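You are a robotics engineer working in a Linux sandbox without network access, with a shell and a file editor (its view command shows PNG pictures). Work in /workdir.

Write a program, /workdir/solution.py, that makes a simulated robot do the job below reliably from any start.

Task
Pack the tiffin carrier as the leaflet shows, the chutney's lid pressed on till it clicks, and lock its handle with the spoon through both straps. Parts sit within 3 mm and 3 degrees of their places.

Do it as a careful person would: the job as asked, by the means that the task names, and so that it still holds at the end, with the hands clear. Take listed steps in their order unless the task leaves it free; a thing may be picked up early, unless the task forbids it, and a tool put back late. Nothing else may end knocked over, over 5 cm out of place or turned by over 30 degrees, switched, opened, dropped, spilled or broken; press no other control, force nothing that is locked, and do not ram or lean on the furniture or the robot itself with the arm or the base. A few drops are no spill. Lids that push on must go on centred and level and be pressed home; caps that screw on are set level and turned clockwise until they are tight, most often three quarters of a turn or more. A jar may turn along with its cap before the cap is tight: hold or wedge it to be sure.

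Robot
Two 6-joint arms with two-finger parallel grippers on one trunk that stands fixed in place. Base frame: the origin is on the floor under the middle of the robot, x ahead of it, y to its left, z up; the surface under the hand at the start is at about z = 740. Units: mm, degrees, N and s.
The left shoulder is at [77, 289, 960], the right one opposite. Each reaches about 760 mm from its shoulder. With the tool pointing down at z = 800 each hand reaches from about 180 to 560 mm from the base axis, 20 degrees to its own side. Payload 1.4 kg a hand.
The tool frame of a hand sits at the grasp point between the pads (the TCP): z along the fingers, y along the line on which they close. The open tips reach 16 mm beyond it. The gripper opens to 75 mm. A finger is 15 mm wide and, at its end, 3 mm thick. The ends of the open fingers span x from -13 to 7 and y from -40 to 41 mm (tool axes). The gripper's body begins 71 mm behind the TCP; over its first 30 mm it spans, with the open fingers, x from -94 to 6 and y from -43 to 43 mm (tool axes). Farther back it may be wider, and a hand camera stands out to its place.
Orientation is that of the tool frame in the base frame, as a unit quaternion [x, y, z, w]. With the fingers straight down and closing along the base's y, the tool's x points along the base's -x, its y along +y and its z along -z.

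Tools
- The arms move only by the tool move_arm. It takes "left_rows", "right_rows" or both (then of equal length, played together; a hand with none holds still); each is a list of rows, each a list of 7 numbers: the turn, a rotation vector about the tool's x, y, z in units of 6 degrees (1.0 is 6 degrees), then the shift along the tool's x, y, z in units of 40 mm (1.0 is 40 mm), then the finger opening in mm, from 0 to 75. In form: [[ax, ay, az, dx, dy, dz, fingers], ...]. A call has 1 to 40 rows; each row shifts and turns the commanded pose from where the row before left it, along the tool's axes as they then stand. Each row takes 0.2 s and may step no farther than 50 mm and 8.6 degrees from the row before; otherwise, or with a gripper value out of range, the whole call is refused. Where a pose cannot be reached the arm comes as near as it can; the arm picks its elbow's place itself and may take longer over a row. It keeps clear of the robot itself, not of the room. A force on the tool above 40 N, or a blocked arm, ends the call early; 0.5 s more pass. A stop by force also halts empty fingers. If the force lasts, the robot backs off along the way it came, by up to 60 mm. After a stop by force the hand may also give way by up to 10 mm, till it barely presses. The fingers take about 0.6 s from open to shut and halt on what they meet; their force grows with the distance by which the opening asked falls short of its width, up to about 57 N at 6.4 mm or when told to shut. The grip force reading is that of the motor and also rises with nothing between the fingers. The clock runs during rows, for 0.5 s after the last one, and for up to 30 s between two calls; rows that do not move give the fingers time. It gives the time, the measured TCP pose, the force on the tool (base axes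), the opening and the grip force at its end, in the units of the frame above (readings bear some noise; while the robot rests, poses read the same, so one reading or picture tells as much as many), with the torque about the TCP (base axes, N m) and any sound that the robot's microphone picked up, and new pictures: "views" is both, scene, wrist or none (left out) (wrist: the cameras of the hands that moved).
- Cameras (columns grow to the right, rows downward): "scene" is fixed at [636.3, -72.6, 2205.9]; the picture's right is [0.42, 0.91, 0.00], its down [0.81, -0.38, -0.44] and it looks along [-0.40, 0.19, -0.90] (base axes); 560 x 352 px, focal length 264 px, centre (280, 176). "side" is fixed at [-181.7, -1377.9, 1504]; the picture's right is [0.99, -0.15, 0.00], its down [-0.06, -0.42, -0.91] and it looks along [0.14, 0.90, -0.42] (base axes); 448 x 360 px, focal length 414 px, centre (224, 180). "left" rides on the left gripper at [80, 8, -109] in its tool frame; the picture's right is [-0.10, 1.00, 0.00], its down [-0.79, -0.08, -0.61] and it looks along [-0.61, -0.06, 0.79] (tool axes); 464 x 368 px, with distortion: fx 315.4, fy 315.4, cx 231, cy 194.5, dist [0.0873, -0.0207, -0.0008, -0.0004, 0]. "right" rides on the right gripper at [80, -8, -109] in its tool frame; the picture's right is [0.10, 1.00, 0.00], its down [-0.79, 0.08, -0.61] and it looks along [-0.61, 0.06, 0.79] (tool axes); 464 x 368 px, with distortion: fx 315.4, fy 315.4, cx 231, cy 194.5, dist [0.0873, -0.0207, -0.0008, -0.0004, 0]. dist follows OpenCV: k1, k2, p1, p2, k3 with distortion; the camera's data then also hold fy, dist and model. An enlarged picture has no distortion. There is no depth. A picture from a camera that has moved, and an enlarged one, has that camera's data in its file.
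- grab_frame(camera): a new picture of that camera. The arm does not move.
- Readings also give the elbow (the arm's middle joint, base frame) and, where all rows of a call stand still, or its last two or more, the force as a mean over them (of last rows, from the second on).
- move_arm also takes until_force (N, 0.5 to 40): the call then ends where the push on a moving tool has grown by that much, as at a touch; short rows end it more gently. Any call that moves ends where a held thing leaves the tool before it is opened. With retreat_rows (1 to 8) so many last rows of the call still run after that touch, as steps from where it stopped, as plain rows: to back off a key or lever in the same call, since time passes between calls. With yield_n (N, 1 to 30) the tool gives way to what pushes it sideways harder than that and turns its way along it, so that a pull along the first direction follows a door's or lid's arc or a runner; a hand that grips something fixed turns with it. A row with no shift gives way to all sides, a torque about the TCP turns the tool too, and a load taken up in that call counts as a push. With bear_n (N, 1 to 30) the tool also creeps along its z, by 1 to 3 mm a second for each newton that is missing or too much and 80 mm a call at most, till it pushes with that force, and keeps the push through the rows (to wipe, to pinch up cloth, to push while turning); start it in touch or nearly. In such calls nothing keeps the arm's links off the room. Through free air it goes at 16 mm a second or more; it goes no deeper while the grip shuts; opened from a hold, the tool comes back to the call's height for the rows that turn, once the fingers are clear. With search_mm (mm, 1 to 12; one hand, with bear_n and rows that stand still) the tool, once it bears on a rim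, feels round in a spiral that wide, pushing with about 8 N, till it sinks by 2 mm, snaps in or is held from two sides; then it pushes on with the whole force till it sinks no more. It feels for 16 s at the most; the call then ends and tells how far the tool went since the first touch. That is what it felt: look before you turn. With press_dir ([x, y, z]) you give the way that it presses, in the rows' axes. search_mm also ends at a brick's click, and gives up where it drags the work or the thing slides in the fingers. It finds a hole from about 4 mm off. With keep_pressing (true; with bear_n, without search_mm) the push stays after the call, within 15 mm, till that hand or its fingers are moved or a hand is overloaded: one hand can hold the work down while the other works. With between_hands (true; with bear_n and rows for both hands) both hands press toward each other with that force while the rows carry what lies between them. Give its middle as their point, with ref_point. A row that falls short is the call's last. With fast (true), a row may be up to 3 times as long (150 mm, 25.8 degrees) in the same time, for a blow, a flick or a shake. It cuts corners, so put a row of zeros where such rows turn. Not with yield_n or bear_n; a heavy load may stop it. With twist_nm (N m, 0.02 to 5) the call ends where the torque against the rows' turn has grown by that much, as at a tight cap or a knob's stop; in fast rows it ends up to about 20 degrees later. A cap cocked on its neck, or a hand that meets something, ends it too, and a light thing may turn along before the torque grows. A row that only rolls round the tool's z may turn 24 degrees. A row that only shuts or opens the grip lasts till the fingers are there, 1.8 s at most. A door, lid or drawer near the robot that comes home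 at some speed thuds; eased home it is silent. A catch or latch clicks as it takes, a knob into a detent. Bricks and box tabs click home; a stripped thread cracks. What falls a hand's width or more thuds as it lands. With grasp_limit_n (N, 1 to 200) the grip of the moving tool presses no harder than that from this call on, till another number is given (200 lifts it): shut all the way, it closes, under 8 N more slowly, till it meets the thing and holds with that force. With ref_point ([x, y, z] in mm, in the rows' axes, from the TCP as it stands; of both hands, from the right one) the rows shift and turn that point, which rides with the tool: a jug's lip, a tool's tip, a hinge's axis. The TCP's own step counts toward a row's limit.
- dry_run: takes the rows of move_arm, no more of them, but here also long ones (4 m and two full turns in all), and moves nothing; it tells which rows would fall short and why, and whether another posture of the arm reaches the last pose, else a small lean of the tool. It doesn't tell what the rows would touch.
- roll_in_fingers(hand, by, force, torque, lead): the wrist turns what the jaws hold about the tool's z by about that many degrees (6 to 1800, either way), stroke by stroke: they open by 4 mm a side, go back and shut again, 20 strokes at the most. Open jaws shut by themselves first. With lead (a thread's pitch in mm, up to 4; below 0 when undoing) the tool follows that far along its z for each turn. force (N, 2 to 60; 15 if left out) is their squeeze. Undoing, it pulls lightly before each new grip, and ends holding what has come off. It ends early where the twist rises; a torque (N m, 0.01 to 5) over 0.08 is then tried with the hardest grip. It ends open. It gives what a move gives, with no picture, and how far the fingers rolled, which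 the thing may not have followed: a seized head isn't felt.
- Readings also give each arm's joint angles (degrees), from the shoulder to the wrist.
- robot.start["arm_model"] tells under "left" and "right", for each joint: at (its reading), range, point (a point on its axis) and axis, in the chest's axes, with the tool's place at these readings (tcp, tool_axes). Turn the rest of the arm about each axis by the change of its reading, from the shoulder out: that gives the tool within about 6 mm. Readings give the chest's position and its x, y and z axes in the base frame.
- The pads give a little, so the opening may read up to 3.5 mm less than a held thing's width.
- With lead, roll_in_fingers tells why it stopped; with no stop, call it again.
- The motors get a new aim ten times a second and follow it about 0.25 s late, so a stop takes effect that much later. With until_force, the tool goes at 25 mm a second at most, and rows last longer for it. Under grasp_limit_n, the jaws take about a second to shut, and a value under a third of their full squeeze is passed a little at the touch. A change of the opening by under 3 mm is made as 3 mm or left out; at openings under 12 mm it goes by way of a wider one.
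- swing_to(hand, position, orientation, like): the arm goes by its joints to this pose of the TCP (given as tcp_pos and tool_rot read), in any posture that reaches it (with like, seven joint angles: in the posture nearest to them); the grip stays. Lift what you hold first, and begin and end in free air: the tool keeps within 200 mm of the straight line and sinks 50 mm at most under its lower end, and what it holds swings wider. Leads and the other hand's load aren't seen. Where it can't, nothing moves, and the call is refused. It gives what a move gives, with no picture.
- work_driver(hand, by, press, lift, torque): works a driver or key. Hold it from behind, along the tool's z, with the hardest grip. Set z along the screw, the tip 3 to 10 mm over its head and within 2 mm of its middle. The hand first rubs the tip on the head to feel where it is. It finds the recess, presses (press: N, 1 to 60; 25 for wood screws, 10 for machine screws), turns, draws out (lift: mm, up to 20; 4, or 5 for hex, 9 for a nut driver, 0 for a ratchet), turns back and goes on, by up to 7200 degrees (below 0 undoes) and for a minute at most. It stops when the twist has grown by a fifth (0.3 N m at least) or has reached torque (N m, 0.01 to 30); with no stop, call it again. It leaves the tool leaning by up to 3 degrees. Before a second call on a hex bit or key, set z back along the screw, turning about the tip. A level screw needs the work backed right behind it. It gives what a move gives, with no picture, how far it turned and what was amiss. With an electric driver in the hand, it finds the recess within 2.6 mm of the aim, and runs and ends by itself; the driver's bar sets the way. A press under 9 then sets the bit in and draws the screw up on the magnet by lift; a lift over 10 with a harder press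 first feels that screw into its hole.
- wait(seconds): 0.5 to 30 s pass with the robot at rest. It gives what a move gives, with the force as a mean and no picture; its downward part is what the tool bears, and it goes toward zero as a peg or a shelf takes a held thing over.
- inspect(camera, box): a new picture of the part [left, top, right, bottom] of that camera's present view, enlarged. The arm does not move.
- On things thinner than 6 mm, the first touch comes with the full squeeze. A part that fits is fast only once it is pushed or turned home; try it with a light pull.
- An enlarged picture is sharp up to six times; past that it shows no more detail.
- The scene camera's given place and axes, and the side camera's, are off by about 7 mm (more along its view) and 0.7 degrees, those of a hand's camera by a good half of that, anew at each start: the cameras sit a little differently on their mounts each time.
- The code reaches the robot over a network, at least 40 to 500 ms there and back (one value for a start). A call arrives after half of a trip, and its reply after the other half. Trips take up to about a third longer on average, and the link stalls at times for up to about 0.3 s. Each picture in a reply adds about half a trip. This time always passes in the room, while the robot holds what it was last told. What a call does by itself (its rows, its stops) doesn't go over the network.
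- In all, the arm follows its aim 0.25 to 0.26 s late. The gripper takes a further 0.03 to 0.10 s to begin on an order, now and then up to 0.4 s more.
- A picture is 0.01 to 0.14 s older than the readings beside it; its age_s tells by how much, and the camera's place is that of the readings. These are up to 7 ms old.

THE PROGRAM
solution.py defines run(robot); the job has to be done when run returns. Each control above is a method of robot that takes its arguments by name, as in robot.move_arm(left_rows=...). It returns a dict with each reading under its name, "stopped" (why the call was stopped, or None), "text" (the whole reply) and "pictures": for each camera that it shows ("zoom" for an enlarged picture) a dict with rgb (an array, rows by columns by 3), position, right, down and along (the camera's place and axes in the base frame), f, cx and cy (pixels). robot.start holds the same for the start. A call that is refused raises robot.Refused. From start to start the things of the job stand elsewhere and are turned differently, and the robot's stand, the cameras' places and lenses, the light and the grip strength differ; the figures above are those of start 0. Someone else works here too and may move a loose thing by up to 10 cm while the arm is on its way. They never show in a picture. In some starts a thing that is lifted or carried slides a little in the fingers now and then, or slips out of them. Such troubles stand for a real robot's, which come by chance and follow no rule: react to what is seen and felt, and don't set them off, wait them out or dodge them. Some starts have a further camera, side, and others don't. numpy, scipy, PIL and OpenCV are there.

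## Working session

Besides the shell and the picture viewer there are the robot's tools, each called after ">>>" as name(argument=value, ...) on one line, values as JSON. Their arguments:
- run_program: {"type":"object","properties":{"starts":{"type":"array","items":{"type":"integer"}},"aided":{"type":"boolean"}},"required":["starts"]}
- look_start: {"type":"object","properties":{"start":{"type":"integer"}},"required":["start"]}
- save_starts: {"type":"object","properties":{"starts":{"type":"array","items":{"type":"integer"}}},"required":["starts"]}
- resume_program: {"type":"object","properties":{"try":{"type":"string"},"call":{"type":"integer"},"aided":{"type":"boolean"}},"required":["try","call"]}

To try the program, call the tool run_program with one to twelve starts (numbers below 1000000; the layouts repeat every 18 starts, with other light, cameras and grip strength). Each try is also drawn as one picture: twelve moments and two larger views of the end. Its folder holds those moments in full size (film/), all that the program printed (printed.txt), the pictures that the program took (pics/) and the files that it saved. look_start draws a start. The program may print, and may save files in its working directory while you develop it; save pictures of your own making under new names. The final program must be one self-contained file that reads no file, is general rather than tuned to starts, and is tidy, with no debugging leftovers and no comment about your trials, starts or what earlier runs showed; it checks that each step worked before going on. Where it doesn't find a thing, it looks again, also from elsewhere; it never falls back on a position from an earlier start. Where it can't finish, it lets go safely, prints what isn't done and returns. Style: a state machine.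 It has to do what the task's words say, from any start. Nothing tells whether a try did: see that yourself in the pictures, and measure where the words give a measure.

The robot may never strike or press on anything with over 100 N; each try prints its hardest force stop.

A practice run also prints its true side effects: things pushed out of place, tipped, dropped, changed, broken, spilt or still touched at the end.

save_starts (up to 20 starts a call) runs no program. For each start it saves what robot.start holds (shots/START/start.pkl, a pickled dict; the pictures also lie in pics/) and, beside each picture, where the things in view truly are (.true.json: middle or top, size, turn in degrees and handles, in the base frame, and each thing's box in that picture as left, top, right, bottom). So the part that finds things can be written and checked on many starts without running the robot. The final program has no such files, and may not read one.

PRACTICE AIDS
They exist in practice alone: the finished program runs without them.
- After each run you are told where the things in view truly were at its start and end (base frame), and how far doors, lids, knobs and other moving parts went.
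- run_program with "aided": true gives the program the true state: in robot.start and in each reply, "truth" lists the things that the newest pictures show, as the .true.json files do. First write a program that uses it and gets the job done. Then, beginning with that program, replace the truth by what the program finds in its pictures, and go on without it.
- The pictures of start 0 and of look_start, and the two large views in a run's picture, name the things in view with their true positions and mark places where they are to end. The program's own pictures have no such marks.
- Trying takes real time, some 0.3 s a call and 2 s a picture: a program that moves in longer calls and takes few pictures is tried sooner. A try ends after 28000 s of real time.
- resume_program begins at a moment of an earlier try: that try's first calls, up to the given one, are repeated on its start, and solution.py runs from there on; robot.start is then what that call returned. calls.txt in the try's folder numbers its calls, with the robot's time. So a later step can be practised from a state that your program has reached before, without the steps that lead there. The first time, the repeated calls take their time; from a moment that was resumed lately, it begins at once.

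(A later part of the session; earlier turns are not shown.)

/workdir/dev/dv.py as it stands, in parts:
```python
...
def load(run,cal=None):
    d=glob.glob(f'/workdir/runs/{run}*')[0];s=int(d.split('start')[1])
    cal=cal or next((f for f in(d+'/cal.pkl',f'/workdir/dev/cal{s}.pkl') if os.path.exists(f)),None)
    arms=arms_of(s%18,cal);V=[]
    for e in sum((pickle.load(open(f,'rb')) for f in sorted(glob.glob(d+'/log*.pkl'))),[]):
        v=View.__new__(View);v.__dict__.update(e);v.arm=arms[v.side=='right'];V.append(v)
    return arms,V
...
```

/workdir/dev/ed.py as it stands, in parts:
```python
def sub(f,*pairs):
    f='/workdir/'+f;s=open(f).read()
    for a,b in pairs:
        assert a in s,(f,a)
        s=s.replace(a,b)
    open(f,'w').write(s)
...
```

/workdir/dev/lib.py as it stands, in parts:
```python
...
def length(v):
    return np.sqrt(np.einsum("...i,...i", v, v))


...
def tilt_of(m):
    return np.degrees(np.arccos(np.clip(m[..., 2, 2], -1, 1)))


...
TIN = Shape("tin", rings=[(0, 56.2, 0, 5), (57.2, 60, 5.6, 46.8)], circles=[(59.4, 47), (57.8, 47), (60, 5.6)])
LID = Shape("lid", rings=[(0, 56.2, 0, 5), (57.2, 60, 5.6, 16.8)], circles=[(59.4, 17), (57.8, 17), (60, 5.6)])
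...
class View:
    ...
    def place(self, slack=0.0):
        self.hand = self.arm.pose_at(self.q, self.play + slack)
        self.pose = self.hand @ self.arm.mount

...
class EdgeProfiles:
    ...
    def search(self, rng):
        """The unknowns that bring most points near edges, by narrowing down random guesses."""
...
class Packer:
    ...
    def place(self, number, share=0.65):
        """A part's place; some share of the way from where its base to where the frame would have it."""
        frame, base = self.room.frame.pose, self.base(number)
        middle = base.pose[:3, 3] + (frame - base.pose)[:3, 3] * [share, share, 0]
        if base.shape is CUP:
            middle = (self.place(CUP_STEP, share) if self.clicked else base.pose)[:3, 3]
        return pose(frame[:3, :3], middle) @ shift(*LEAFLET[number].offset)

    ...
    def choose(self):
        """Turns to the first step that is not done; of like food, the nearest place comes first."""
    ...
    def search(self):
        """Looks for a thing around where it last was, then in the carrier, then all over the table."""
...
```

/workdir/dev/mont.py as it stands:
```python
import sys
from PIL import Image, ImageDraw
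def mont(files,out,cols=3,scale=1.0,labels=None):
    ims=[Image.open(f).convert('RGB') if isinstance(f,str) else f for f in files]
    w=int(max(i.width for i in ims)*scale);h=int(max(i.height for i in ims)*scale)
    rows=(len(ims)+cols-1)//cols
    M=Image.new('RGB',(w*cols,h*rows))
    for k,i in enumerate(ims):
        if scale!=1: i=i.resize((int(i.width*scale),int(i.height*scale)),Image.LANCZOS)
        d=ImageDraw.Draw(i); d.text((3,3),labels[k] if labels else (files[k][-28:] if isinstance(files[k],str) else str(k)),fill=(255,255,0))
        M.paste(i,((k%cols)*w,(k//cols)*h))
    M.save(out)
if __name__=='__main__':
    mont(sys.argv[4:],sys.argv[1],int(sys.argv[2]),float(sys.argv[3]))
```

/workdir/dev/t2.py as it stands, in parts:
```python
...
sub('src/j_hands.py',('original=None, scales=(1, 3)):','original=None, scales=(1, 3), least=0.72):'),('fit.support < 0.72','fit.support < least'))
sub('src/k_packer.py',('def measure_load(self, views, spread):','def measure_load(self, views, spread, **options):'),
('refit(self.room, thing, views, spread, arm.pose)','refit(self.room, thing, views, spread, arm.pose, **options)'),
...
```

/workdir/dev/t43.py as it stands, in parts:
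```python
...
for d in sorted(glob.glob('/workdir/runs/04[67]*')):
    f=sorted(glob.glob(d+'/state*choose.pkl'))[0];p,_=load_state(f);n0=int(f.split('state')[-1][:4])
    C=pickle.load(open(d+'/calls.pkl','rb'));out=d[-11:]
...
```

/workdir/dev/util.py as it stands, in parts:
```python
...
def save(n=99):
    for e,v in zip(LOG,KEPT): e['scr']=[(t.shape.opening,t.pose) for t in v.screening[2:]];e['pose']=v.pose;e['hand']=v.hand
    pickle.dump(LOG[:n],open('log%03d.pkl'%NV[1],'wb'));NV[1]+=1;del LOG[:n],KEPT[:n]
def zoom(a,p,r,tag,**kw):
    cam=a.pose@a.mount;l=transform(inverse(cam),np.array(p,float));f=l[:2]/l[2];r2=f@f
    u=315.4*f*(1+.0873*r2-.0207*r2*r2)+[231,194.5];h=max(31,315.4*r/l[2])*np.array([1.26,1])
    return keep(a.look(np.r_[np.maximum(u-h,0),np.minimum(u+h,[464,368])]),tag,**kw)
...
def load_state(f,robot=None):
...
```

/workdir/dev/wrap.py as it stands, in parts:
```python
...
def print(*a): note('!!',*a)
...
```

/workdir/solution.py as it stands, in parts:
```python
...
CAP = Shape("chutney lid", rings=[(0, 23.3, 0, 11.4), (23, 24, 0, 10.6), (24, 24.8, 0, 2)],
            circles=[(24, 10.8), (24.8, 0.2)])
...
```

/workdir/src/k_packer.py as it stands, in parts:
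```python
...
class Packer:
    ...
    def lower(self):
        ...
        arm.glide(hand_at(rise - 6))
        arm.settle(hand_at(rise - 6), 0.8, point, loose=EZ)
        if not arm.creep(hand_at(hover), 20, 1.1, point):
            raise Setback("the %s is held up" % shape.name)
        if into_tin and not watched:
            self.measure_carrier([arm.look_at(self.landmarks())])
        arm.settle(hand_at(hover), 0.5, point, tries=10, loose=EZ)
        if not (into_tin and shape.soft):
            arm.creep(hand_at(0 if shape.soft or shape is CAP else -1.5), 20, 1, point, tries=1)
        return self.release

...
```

```bash
cd /workdir/dev; grep -n "settle" wrap.py; cat > t69.py <<'E'
import glob,re,numpy as np
from collections import defaultdict
np.set_printoptions(precision=2,suppress=True,linewidth=170)
D=defaultdict(list)
for d in sorted(glob.glob('/workdir/runs/06[35]_start*')+glob.glob('/workdir/runs/058_start*')):
    cur=None;S=[]
    for l in open(d+'/trace.txt'):
        m=re.search(r'== MOVE (\d+) (.+?) ([lr]) .*?( RELAY)?\s*$',l)
        if m: cur=(m[2] if m[2]!='tin' else 'tin'+m[1],m[3]) if not m[4] else None
        if '-- lower' in l: S=[]
        m=re.search(r'settle [lr] \[(.*?)\] \[(.*?)\]',l)
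        if m: S.append(np.array((m[1]+' '+m[2]).split(),float))
        if '-- release' in l and cur and len(S)>3:
            D[cur].append([S[0][3:],S[1][3:],S[-3][3:],S[-2][3:],S[-1][3:]]);cur=None
for k,v in sorted(D.items()):
    v=np.array(v)
    if len(v)<10: continue
    print(k,len(v))
    for i in ([0,1,2,3,4] if 'tin' in k[0] else [3,4]): print('   ',np.median(v[:,i],0),v[:,i,:3].std(0))
E
python3 t69.py
```

```text
33:hook(Arm,'settle',lambda r,a,g,*x,**k:note('settle',a.side[0],g[:3,3],twist_between(g,a.pose),'F',np.array(a.reply[a.side+'_force'])))
('chutney cup', 'l') 25
    [-0.1  0.   0.   0.  -0.1  0. ] [0.29 0.21 0.65]
    [ 0.3 -0.3  0.9 -0.1 -0.2  0. ] [0.7  0.34 0.61]
('chutney cup', 'r') 11
    [0.  0.1 0.1 0.1 0.1 0. ] [0.72 0.42 1.29]
    [ 0.5  0.3  1.2  0.2 -0.1  0. ] [0.36 0.38 0.37]
('chutney lid', 'l') 30
    [ 0.1 -0.1  0.1  0.   0.   0. ] [0.25 0.19 0.51]
    [ 0.6  -0.35  1.7  -0.15 -0.2   0.  ] [0.53 0.51 1.47]
('handle', 'l') 37
    [ 0.  -0.1  0.   0.   0.   0.1] [0.24 0.21 0.49]
    [ 0.5 -0.1  2.5 -0.1 -0.2  0.1] [0.49 0.35 0.51]
('idli', 'l') 63
    [0.2 0.  0.4 0.  0.  0. ] [0.55 0.43 0.81]
    [ 0.  -0.1 -0.2  0.   0.   0. ] [0.28 0.22 0.61]
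('idli', 'r') 45
    [ 0.1 -0.1  0.3  0.   0.   0. ] [0.48 0.44 0.84]
    [0. 0. 0. 0. 0. 0.] [0.31 0.24 0.64]
('laddu', 'l') 35
    [-0.1  0.2  0.   0.   0.   0. ] [0.44 0.4  0.68]
    [ 0.   0.  -0.1  0.1  0.   0. ] [0.31 0.25 0.58]
('laddu', 'r') 37
    [-0.1 -0.1  0.1  0.   0.   0. ] [0.48 0.39 1.03]
    [0.1 0.  0.  0.  0.  0. ] [0.57 0.37 0.66]
('lid', 'l') 35
    [-0.2  0.   0.1  0.   0.   0. ] [0.25 0.32 0.58]
    [ 0.5 -0.2  1.9 -0.1 -0.1  0. ] [0.45 0.4  0.5 ]
('paddu', 'l') 73
    [ 0.1 -0.1  0.3  0.   0.   0. ] [0.5  0.47 0.63]
    [0.  0.  0.  0.1 0.  0. ] [0.31 0.31 0.57]
('paddu', 'r') 70
    [ 0.   -0.1  -0.05  0.    0.    0.  ] [0.62 0.55 0.95]
    [ 0.1  0.1 -0.1  0.   0.   0. ] [0.3  0.28 0.68]
('spoon', 'r') 37
    [0.2 0.1 0.3 0.  0.  0. ] [0.5  0.61 0.89]
    [0.  0.1 0.4 0.  0.  0. ] [0.44 0.35 0.55]
('tin0', 'l') 33
    [ 0.   0.  -0.1  0.   0.   0. ] [0.33 0.4  0.7 ]
    [-0.2  0.3  0.3  0.1  0.1  0. ] [0.4  0.38 0.95]
    [-0.1 -0.2  0.4  0.   0.1  0. ] [0.44 0.53 0.67]
    [-0.2  0.   0.1  0.   0.   0. ] [0.36 0.38 0.62]
    [ 0.5 -0.3  1.9  0.  -0.1  0. ] [0.65 0.39 0.63]
('tin5', 'l') 40
    [-0.2   0.1   0.05  0.    0.1   0.  ] [0.35 0.35 0.77]
    [-0.25  0.2   0.45  0.    0.    0.  ] [0.46 0.42 1.2 ]
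    [ 0.1 -0.1  0.7  0.   0.   0. ] [0.45 0.47 0.69]
    [-0.1  -0.15  0.3   0.    0.    0.05] [0.27 0.34 0.63]
    [ 0.55 -0.4   2.3  -0.1  -0.1   0.  ] [0.51 0.46 1.01]
('tin9', 'l') 38
    [-0.2   0.    0.05  0.    0.   -0.1 ] [0.32 0.32 0.84]
    [-0.25  0.3   0.45  0.1   0.    0.  ] [0.38 0.42 0.93]
    [-0.2   0.1   0.45  0.    0.05  0.  ] [0.33 0.43 0.61]
    [-0.15 -0.05  0.3   0.    0.05  0.  ] [0.27 0.33 0.52]
    [ 0.2  -0.3   2.25 -0.1  -0.1   0.  ] [0.44 0.45 0.62]
```

```bash
cd /workdir/dev; export OMP_NUM_THREADS=1 OPENBLAS_NUM_THREADS=1; cat > t70.py <<'E'
from dv import *
np.set_printoptions(precision=1,suppress=True,linewidth=170)
A=[];F=[]
for d in sorted(glob.glob('/workdir/runs/06[35]_start*')+glob.glob('/workdir/runs/058_start*')):
    first={}
    for f in sorted(glob.glob(d+'/state*choose.pkl')):
        p,_=load_state(f)
        for n,t in p.packed.items():
            if n not in first and t.shape in (TIN,LID):
                b,fr=((t.pose-p.place(n,s))[:3,3] for s in (0,1))
                first[n]=1;A.append([n,length(b[:2])-0.4,length(fr[:2]),abs(b[2]),tilt_of(t.pose)])
    if len(p.packed)>15: F.append([int(d[-3:])]+[length((p.packed[n].pose-p.place(n,1))[:2,3]) if n in p.packed else -1 for n in range(17)])
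A=np.array(A);F=np.array(F)
for n in (0,5,9,14): print(n,np.percentile(A[A[:,0]==n,1:],[50,80,90,100],axis=0).T.tolist().__repr__().replace('0000000','')[:0],np.percentile(A[A[:,0]==n,1:],[50,80,90,100],axis=0).T.ravel())
print(np.percentile(F[:,1:],[50,90,100],axis=0))
print(np.sort(F[:,1:].max(1)))
E
time python3 t70.py
```

```text
0  [0.7 1.2 1.6 1.8 1.1 1.6 2.  2.2 0.4 0.6 0.7 1.3 0.6 0.9 1.  1.2]
5  [0.5 0.9 1.1 1.4 1.3 1.9 2.  2.5 0.4 0.6 0.8 1.6 0.7 1.  1.1 1.3]
9  [0.5 0.9 1.2 2.1 1.1 1.6 2.  2.2 0.3 0.6 0.8 1.  0.7 0.8 0.9 1.3]
14  [0.5 0.8 1.  1.3 1.  1.5 1.7 2.2 0.4 0.7 0.9 1.4 0.6 1.  1.2 1.4]
[[1.1 1.  1.2 1.  1.3 1.5 1.2 1.1 1.  1.1 1.2 1.1 1.  1.1 1.  1.1 1. ]
 [2.2 2.  2.2 2.3 2.7 2.1 1.8 2.  2.  2.  1.8 2.1 1.6 1.5 1.8 1.5 1.9]
 [2.9 4.  4.1 3.5 3.3 3.4 2.4 2.3 2.4 2.2 2.1 2.4 2.9 2.1 2.2 1.7 2.2]]
[1.6 1.6 1.7 1.7 1.9 1.9 2.  2.  2.  2.  2.  2.1 2.1 2.1 2.1 2.1 2.1 2.2 2.2 2.2 2.2 2.2 2.2 2.3 2.3 2.4 2.4 2.4 2.5 2.5 2.9 3.3 3.4 4.  4.1]
real	0m9.613s
user	0m1.311s
sys	0m0.911s
```

```bash
cd /workdir; ls runs/066_start160 runs/066_start160/film; ls runs/066_start160/pics | tail -6; tail -3 runs/066_start160/calls.txt | cut -c1-150; cat dev/lastpics.py
```

```text
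runs/066_start160:
calls.txt
film
film.png
pics
printed.txt
solution.py

runs/066_start160/film:
00_0s.png
01_53s.png
02_112s.png
03_266s.png
04_414s.png
05_632s.png
06_890s.png
07_1115s.png
08_1372s.png
09_1884s.png
10_2326s.png
11_2837s.png
978_zoom.json
978_zoom.png
989_zoom.json
989_zoom.png
992_zoom.json
992_zoom.png
1323 2824.0 s inspect
1324 2830.4 s move_arm
1325 2836.8 s move_arm
import sys,glob,json,os,numpy as np
from PIL import Image,ImageDraw
run,a,b=sys.argv[1],int(sys.argv[2]),int(sys.argv[3]);n=int(sys.argv[4])
fs=sorted(glob.glob(f'/workdir/runs/{run}/pics/*zoom.png'),key=lambda f:int(os.path.basename(f).split('_')[0]))
fs=[f for f in fs if a<=int(os.path.basename(f).split('_')[0])<=b];print(len(fs),os.path.basename(fs[-1]))
fs=[fs[i] for i in np.unique(np.linspace(0,len(fs)-1,n).astype(int))]
W,H=232,184;im=Image.new('RGB',(W*5,H*((len(fs)+4)//5)))
for i,f in enumerate(fs):
    p=Image.open(f).convert('RGB').resize((W,H));ImageDraw.Draw(p).text((3,3),os.path.basename(f).split('_')[0],fill='yellow');im.paste(p,(i%5*W,i//5*H))
im.save('/workdir/dev/'+sys.argv[5])
```

```bash
cd /workdir; cat > dev/ends.py <<'E'
import sys,glob,os
from PIL import Image,ImageDraw
ds=sorted(glob.glob(f'/workdir/runs/{sys.argv[1]}_start*'))
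W,H=348,276;im=Image.new('RGB',(W*4,H*3))
for i,d in enumerate(ds):
    f=sorted(glob.glob(d+'/pics/*zoom.png'),key=lambda f:int(os.path.basename(f).split('_')[0]))[-1]
    p=Image.open(f).convert('RGB').resize((W,H));ImageDraw.Draw(p).text((3,3),d[-8:],fill='yellow');im.paste(p,(i%4*W,i//4*H))
im.save(f'/workdir/dev/ends{sys.argv[1]}.png')
E
python3 dev/ends.py 066
```

```text
(no output)
```

View /workdir/dev/ends066.png

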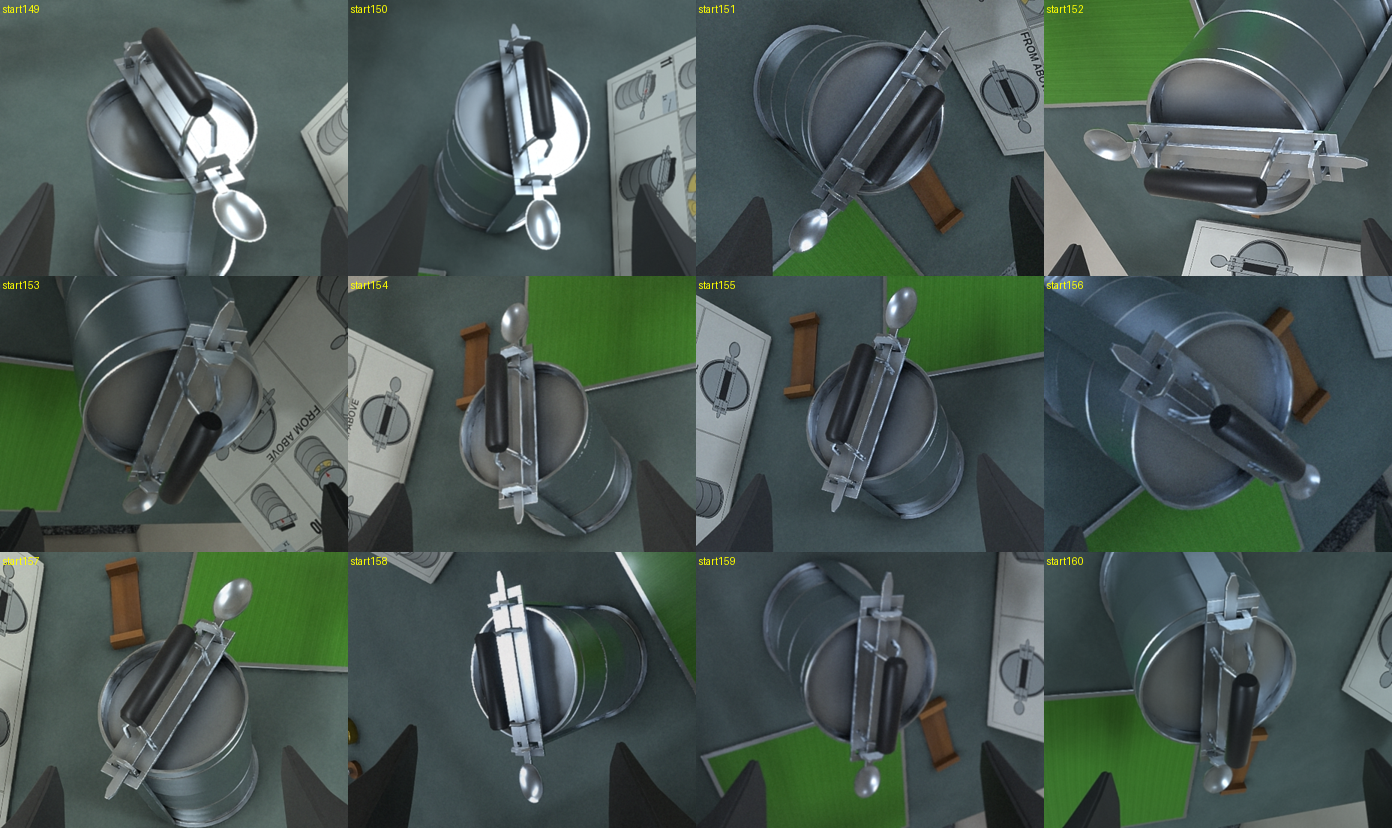

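```bash
cd /workdir; for f in $(grep -l 'tin is held up\|lid is held up' runs/05[68]_*/trace.txt runs/06[35]_*/trace.txt); do echo $f; grep -v ' F[0-9]' $f | grep -B2 'tin is held up\|lid is held up' | grep settle | cut -c1-100; done | head -70
```

```text
runs/058_start108/trace.txt
418 settle l [336.9 42.3 948.8] [-0.3 0 -0.3 0.1 -0.1 -0.3] F [2.8 -1 0.3]
422 settle l [336.9 42.3 931.2] [2 -2.8 8.6 -1.1 -1.1 0.] F [-0.2 -0.7 6.2]
runs/065_start137/trace.txt
487 settle l [440.5 9.7 942.2] [0.9 -1.6 1.3 -0.4 -0.3 -0.] F [3.5 -2.7 2.1]
491 settle l [440.5 9.7 924.6] [2.8 -4.1 15.5 -1.7 -1.6 -0.1] F [2.3 -0.1 7.1]
runs/065_start146/trace.txt
134 settle l [358.3 -26.2 959.9] [-0.1 0.5 -0.7 0.2 0.1 -0.3] F [3 -3.1 0.]
138 settle l [358.2 -25.7 941.2] [-1 0.6 4.7 -0.2 -0.2 0.1] F [0.6 -1.5 3.5]
```

```bash
cd /workdir; for b in 051 056 058 059 063 065 066; do echo $b $(ls -d runs/${b}_* | wc -l) held: $(cat runs/${b}_*/printed.txt | grep -c 'tin is held up\|lid is held up') handle: $(cat runs/${b}_*/printed.txt | grep -c 'handle is held up') slid: $(cat runs/${b}_*/printed.txt | grep -c 'slid in'); done; diff -r dev/src065 dev/src066; grep -n "def views_of" -B40 -A40 src/h_room.py | cut -d- -f2- | cut -c1-125
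```

```text
051 12 held: 0 handle: 0 slid: 0
056 12 held: 0 handle: 0 slid: 0
058 12 held: 0 handle: 0 slid: 0
059 12 held: 1 handle: 0 slid: 4
063 12 held: 0 handle: 0 slid: 0
065 12 held: 0 handle: 0 slid: 0
066 12 held: 5 handle: 1 slid: 3
diff -r dev/src065/h_room.py dev/src066/h_room.py
225c225
<         views = []
---
>         views, eyes = [], []
227c227
<             eyes, steepness = [view.pose[:3, 3] for view in views], steepnesses[len(views)]
---
>             steepness = steepnesses[len(views)]
230a231
>                 eyes.append(transform(arm.pose_at(q), arm.mount[:3, 3]))
diff -r dev/src065/k_packer.py dev/src066/k_packer.py
136c136
<             if state == self.lower or state == self.bring and not self.direct:
---
>             if state in (self.lower, self.thread) or state == self.bring and not self.direct:
        q = arm.joints_for(cameras @ inverse(arm.mount), rounds=3)
        worth = -ranges / 400 - 3 * (ways[:, 2] - steepness) ** 2 - np.abs(q - arm.q).max(1) / 400
        for eye in eyes:
            worth -= 1.5 * np.clip(ways @ unit(eye - middle), 0, 1) ** 4
        index = np.flatnonzero(arm.margin(q) > 3)
        index = index[np.argsort(-worth[index])[:400]]
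        index = index[self.leeway(arm, q[index]) > 25][:40] if len(index) else index
        if not len(index):
            return None, -np.inf
        hiding, some = self.things + self.loads() + self.screening(arm), thinned(points, 40)
        seen = [in_sight(hiding, some, camera[:3, 3]) & in_picture(camera, some) for camera in cameras[index]]
        worth = worth[index] + 3 * np.mean(seen, axis=1)
        return q[index[worth.argmax()]], worth.max()

    def sighting(self, arm, tool, points):
        """A posture with the hand close to a pose, and turned like it, whose camera sees some points."""
        steps = np.arange(-140, 141, 28)
        offsets = grid(steps, steps, [0, 35, 70, 120])
        tools, points = pose(at=offsets) @ tool, thinned(points, 40)
        local, eye = transform(inverse(tools), points), arm.mount[:3, 3]
        x, y, z = np.moveaxis(transform(inverse(arm.mount), local), -1, 0)
        seen = (np.abs(x) < 0.68 * z) & (y > -0.56 * z) & (y < 0.3 * z)
        for reach in range(80, 150, 4):
            seen[seen] = Hand(arm.width).distance(eye + reach * unit(local[seen] - eye)) > 2
        if arm.held:
            seen[seen] = in_sight([Thing(arm.held.shape, arm.grasp)], local[seen], eye)
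        worth = np.minimum(seen.mean(1), 0.85) - length(offsets) / 450
        q = arm.joints_for(tools)
        index = np.flatnonzero(arm.margin(q) > 1)
        index = index[np.argsort(-worth[index])[:120]]
        index = index[self.leeway(arm, q[index]) > 14]
        if not len(index):
            raise Setback("the %s hand cannot get a view there" % arm.side)
        return q[index[0]]

    def look(self, arm, points):
        view = arm.look_at(points)
        view.screening = self.screening(arm)
        return view

223:    def views_of(self, points, *steepnesses):
        """Pictures of some points from different sides, taken by whichever hands are empty."""
        views, eyes = [], []
        for _ in range(len(steepnesses) + 3):
            steepness = steepnesses[len(views)]
            options = [(*self.viewpoint(arm, points, eyes, steepness), arm) for arm in self.arms if not arm.held]
            q, _, arm = max(options, key=lambda option: option[1])
            if q is not None:
                eyes.append(transform(arm.pose_at(q), arm.mount[:3, 3]))
                with suppress(Setback):
                    self.travel(arm, q)
                    views.append(self.look(arm, points))
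            if len(views) == len(steepnesses):
                return views
        raise Setback("no hand can get a view")

    def tour(self, with_leaflet):
        """Pictures of the whole table."""
        views = []
        for arm in self.arms:
            self.park()
            for q in [] if arm.held else self.survey_postures(arm, with_leaflet):
                with suppress(Setback):
                    self.travel(arm, q)
                    views.append(arm.look())
        self.park()
        return views

    def survey_postures(self, arm, with_leaflet):
        """Postures from which the camera sees the arm's side of the table a few times over, and
        others, as unlike as can be, from which it sees the print of the leaflet behind the things."""
        q = self.postures(arm, 16000)
        q = q[self.leeway(arm, q) > 35]
        cameras = arm.pose_at(q) @ arm.mount
        table = grid(np.arange(170, 790, 40), arm.sign * np.arange(-80, 680, 40), [TABLE_Z])
        ways = table - cameras[:, None, :3, 3]
        worth = in_picture(cameras, table) * unit(ways)[..., 2] ** 2 / np.maximum(length(ways), 330) ** 2
        worth /= worth.max(0) + 1e-12
        chosen, seen = [], np.zeros(len(table))
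        for _ in range(13):
            chosen.append(np.argmax(np.sqrt(worth) @ (seen + 0.15) ** -2))
```

```bash
cd /workdir; for b in 051 056 058 063 065; do echo $b held: $(cat runs/${b}_*/trace.txt | grep -c 'tin is held up\|lid is held up') handle: $(cat runs/${b}_*/trace.txt | grep -c 'handle is held up') slid: $(cat runs/${b}_*/trace.txt | grep -c 'slid in'); done; python3 dev/lastpics.py 066_start153 100 330 20 l153.png
```

```text
051 held: 2 handle: 0 slid: 4
056 held: 0 handle: 0 slid: 0
058 held: 1 handle: 1 slid: 5
063 held: 0 handle: 0 slid: 1
065 held: 2 handle: 0 slid: 4
28 329_zoom.png
```

View /workdir/dev/l153.png

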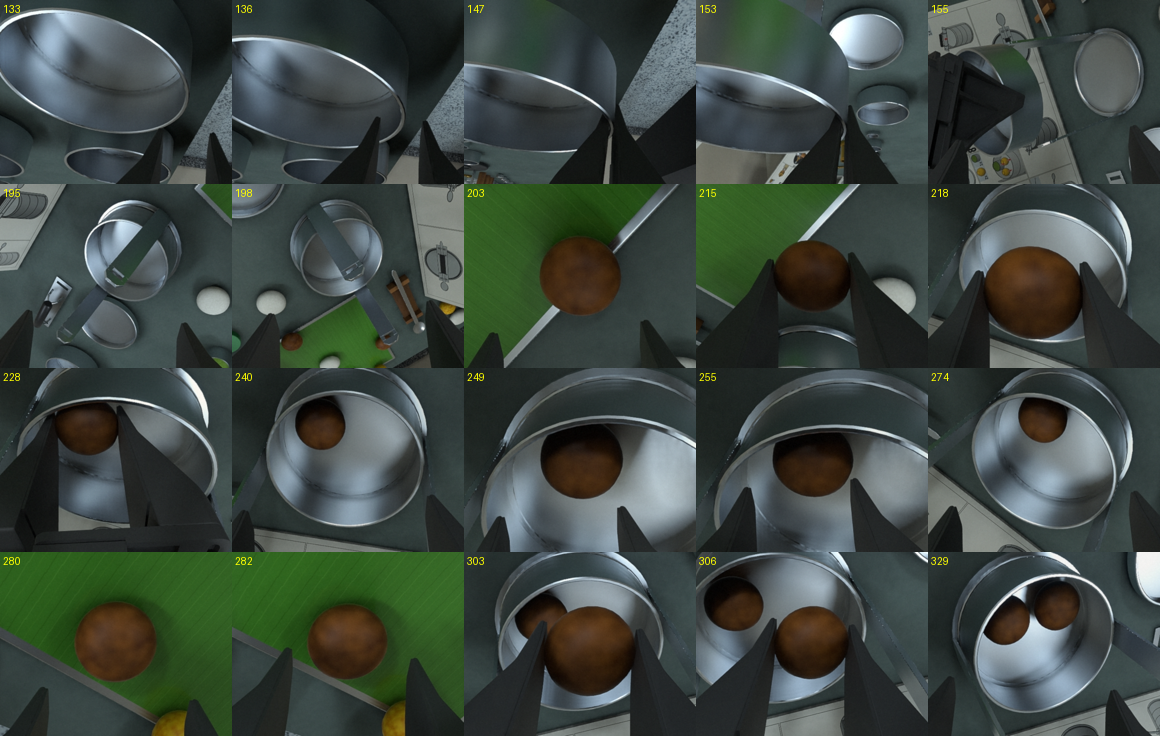

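```bash
cd /workdir; cat dev/wrap.py | cut -c1-200; python3 -c "
import json,glob
f=sorted(glob.glob('shots/3/pics/*.true.json'))[0];d=json.load(open(f));print(str(d)[:500])"
```

```text
_run=run
CALLS=[];FITS=[];TRACE=open('trace.txt','w')
np.set_printoptions(suppress=True,linewidth=170,precision=1)
import re
CALL0=[0]
import builtins
def print(*a): note('!!',*a)
def note(*a): builtins.print(re.sub(' +',' ',' '.join(map(str,(CALL0[0]+len(CALLS),)+a))).replace('[ ','[').replace(' ]',']').replace('-0. ','0 ').replace('. ',' '),file=TRACE,flush=True)
class Spy:
    def __init__(s,r): s.r=r;s.start=r.start;s.Refused=r.Refused
    def __getattr__(s,n):
        def f(**k):
            o=getattr(s.r,n)(**k);CALLS.append((n,k,{a:b for a,b in o.items() if a!='pictures'}))
            x=[l for l in o['text'].split('\n') if not l.startswith(('left','right','time','chest','taken'))]
            if o['stopped'] or x and n!='inspect': note('!!',n,o['stopped'],x)
            return o
        return f
def hook(cls,name,after):
    old=getattr(cls,name)
    def new(*a,**k):
        r=old(*a,**k);after(r,*a,**k);return r
    setattr(cls,name,new)
def _seen(v,*a,**k): v.n=NV[0];keep(v,'',call=len(CALLS))
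hook(Arm,'look',_seen);hook(Arm,'look_at',_seen)
QUIET=[0]
def _fit(r,f,shape,guess,views,spread,others=(),axes=None):
    if QUIET[0]: return
    ns=[getattr(v,'n',-1) for v in views]
    FITS.append(dict(shape=shape.name,guess=guess,views=ns,spread=spread,others=[(t.shape.name,t.pose) for t in others],axes=axes,parts=[(t.shape.name,t.pose) for t in getattr(shape,"parts",[])],**f._
    note('F%d'%(len(FITS)-1),shape.name,ns,f.pose[:3,3],'d',twist_between(guess,f.pose),'sup %.2f seen %.2f'%(f.support,f.seen),f.doubt)
hook(Arm,'bear',lambda r,a,rest,pt,f:note('bear',f[2],transform(a.pose,pt)-transform(a.pose_at(rest),pt),a.q-rest,'F',np.array(a.reply[a.side+'_force'])))
hook(Fit,'__init__',_fit)
hook(Arm,'settle',lambda r,a,g,*x,**k:note('settle',a.side[0],g[:3,3],twist_between(g,a.pose),'F',np.array(a.reply[a.side+'_force'])))
hook(Arm,'fingers',lambda r,a,*x,**k:note('fingers',a.side[0],x,a.width,a.reply[a.side+'_finger_force']))
def run(robot):
    try: _run(Spy(robot))
    finally: save();pickle.dump(CALLS,open('calls.pkl','wb'));pickle.dump(FITS,open('fits.pkl','wb'))
{'time_s': 0.0, 'things': [{'name': 'carrier frame', 'centre': [479.0, -60.0, 824.0], 'size': [130.0, 130.0, 168.0], 'yaw': -101.0, 'tilt': 0, 'foot_top_z': [740.0, 908.0]}, {'name': 'tiffin tin', 'centre': [347.0, 101.0, 763.0], 'size': [120.0, 120.0, 47.0], 'yaw': 86.0, 'tilt': 0, 'foot_top_z': [740.0, 787.0], 'box': [-16, 71, 34, 182]}, {'name': 'tiffin tin', 'centre': [327.0, 260.0, 763.0], 'size': [120.0, 120.0, 47.0], 'yaw': 80.0, 'tilt': 0, 'foot_top_z': [740.0, 787.0], 'box': [20, 5, 169
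```

```bash
cd /workdir; python3 - <<'E'
import sys;sys.path.insert(0,'dev')
from ed import *
sub('src/k_packer.py',("shape is CAP else -1.5), 20","shape is CAP else -0.5), 20"))
E
cp runs/066_start149/solution.py dev/final066.py; dev/b.sh '{"setbacks":14}'
```

```text
(no output)
```

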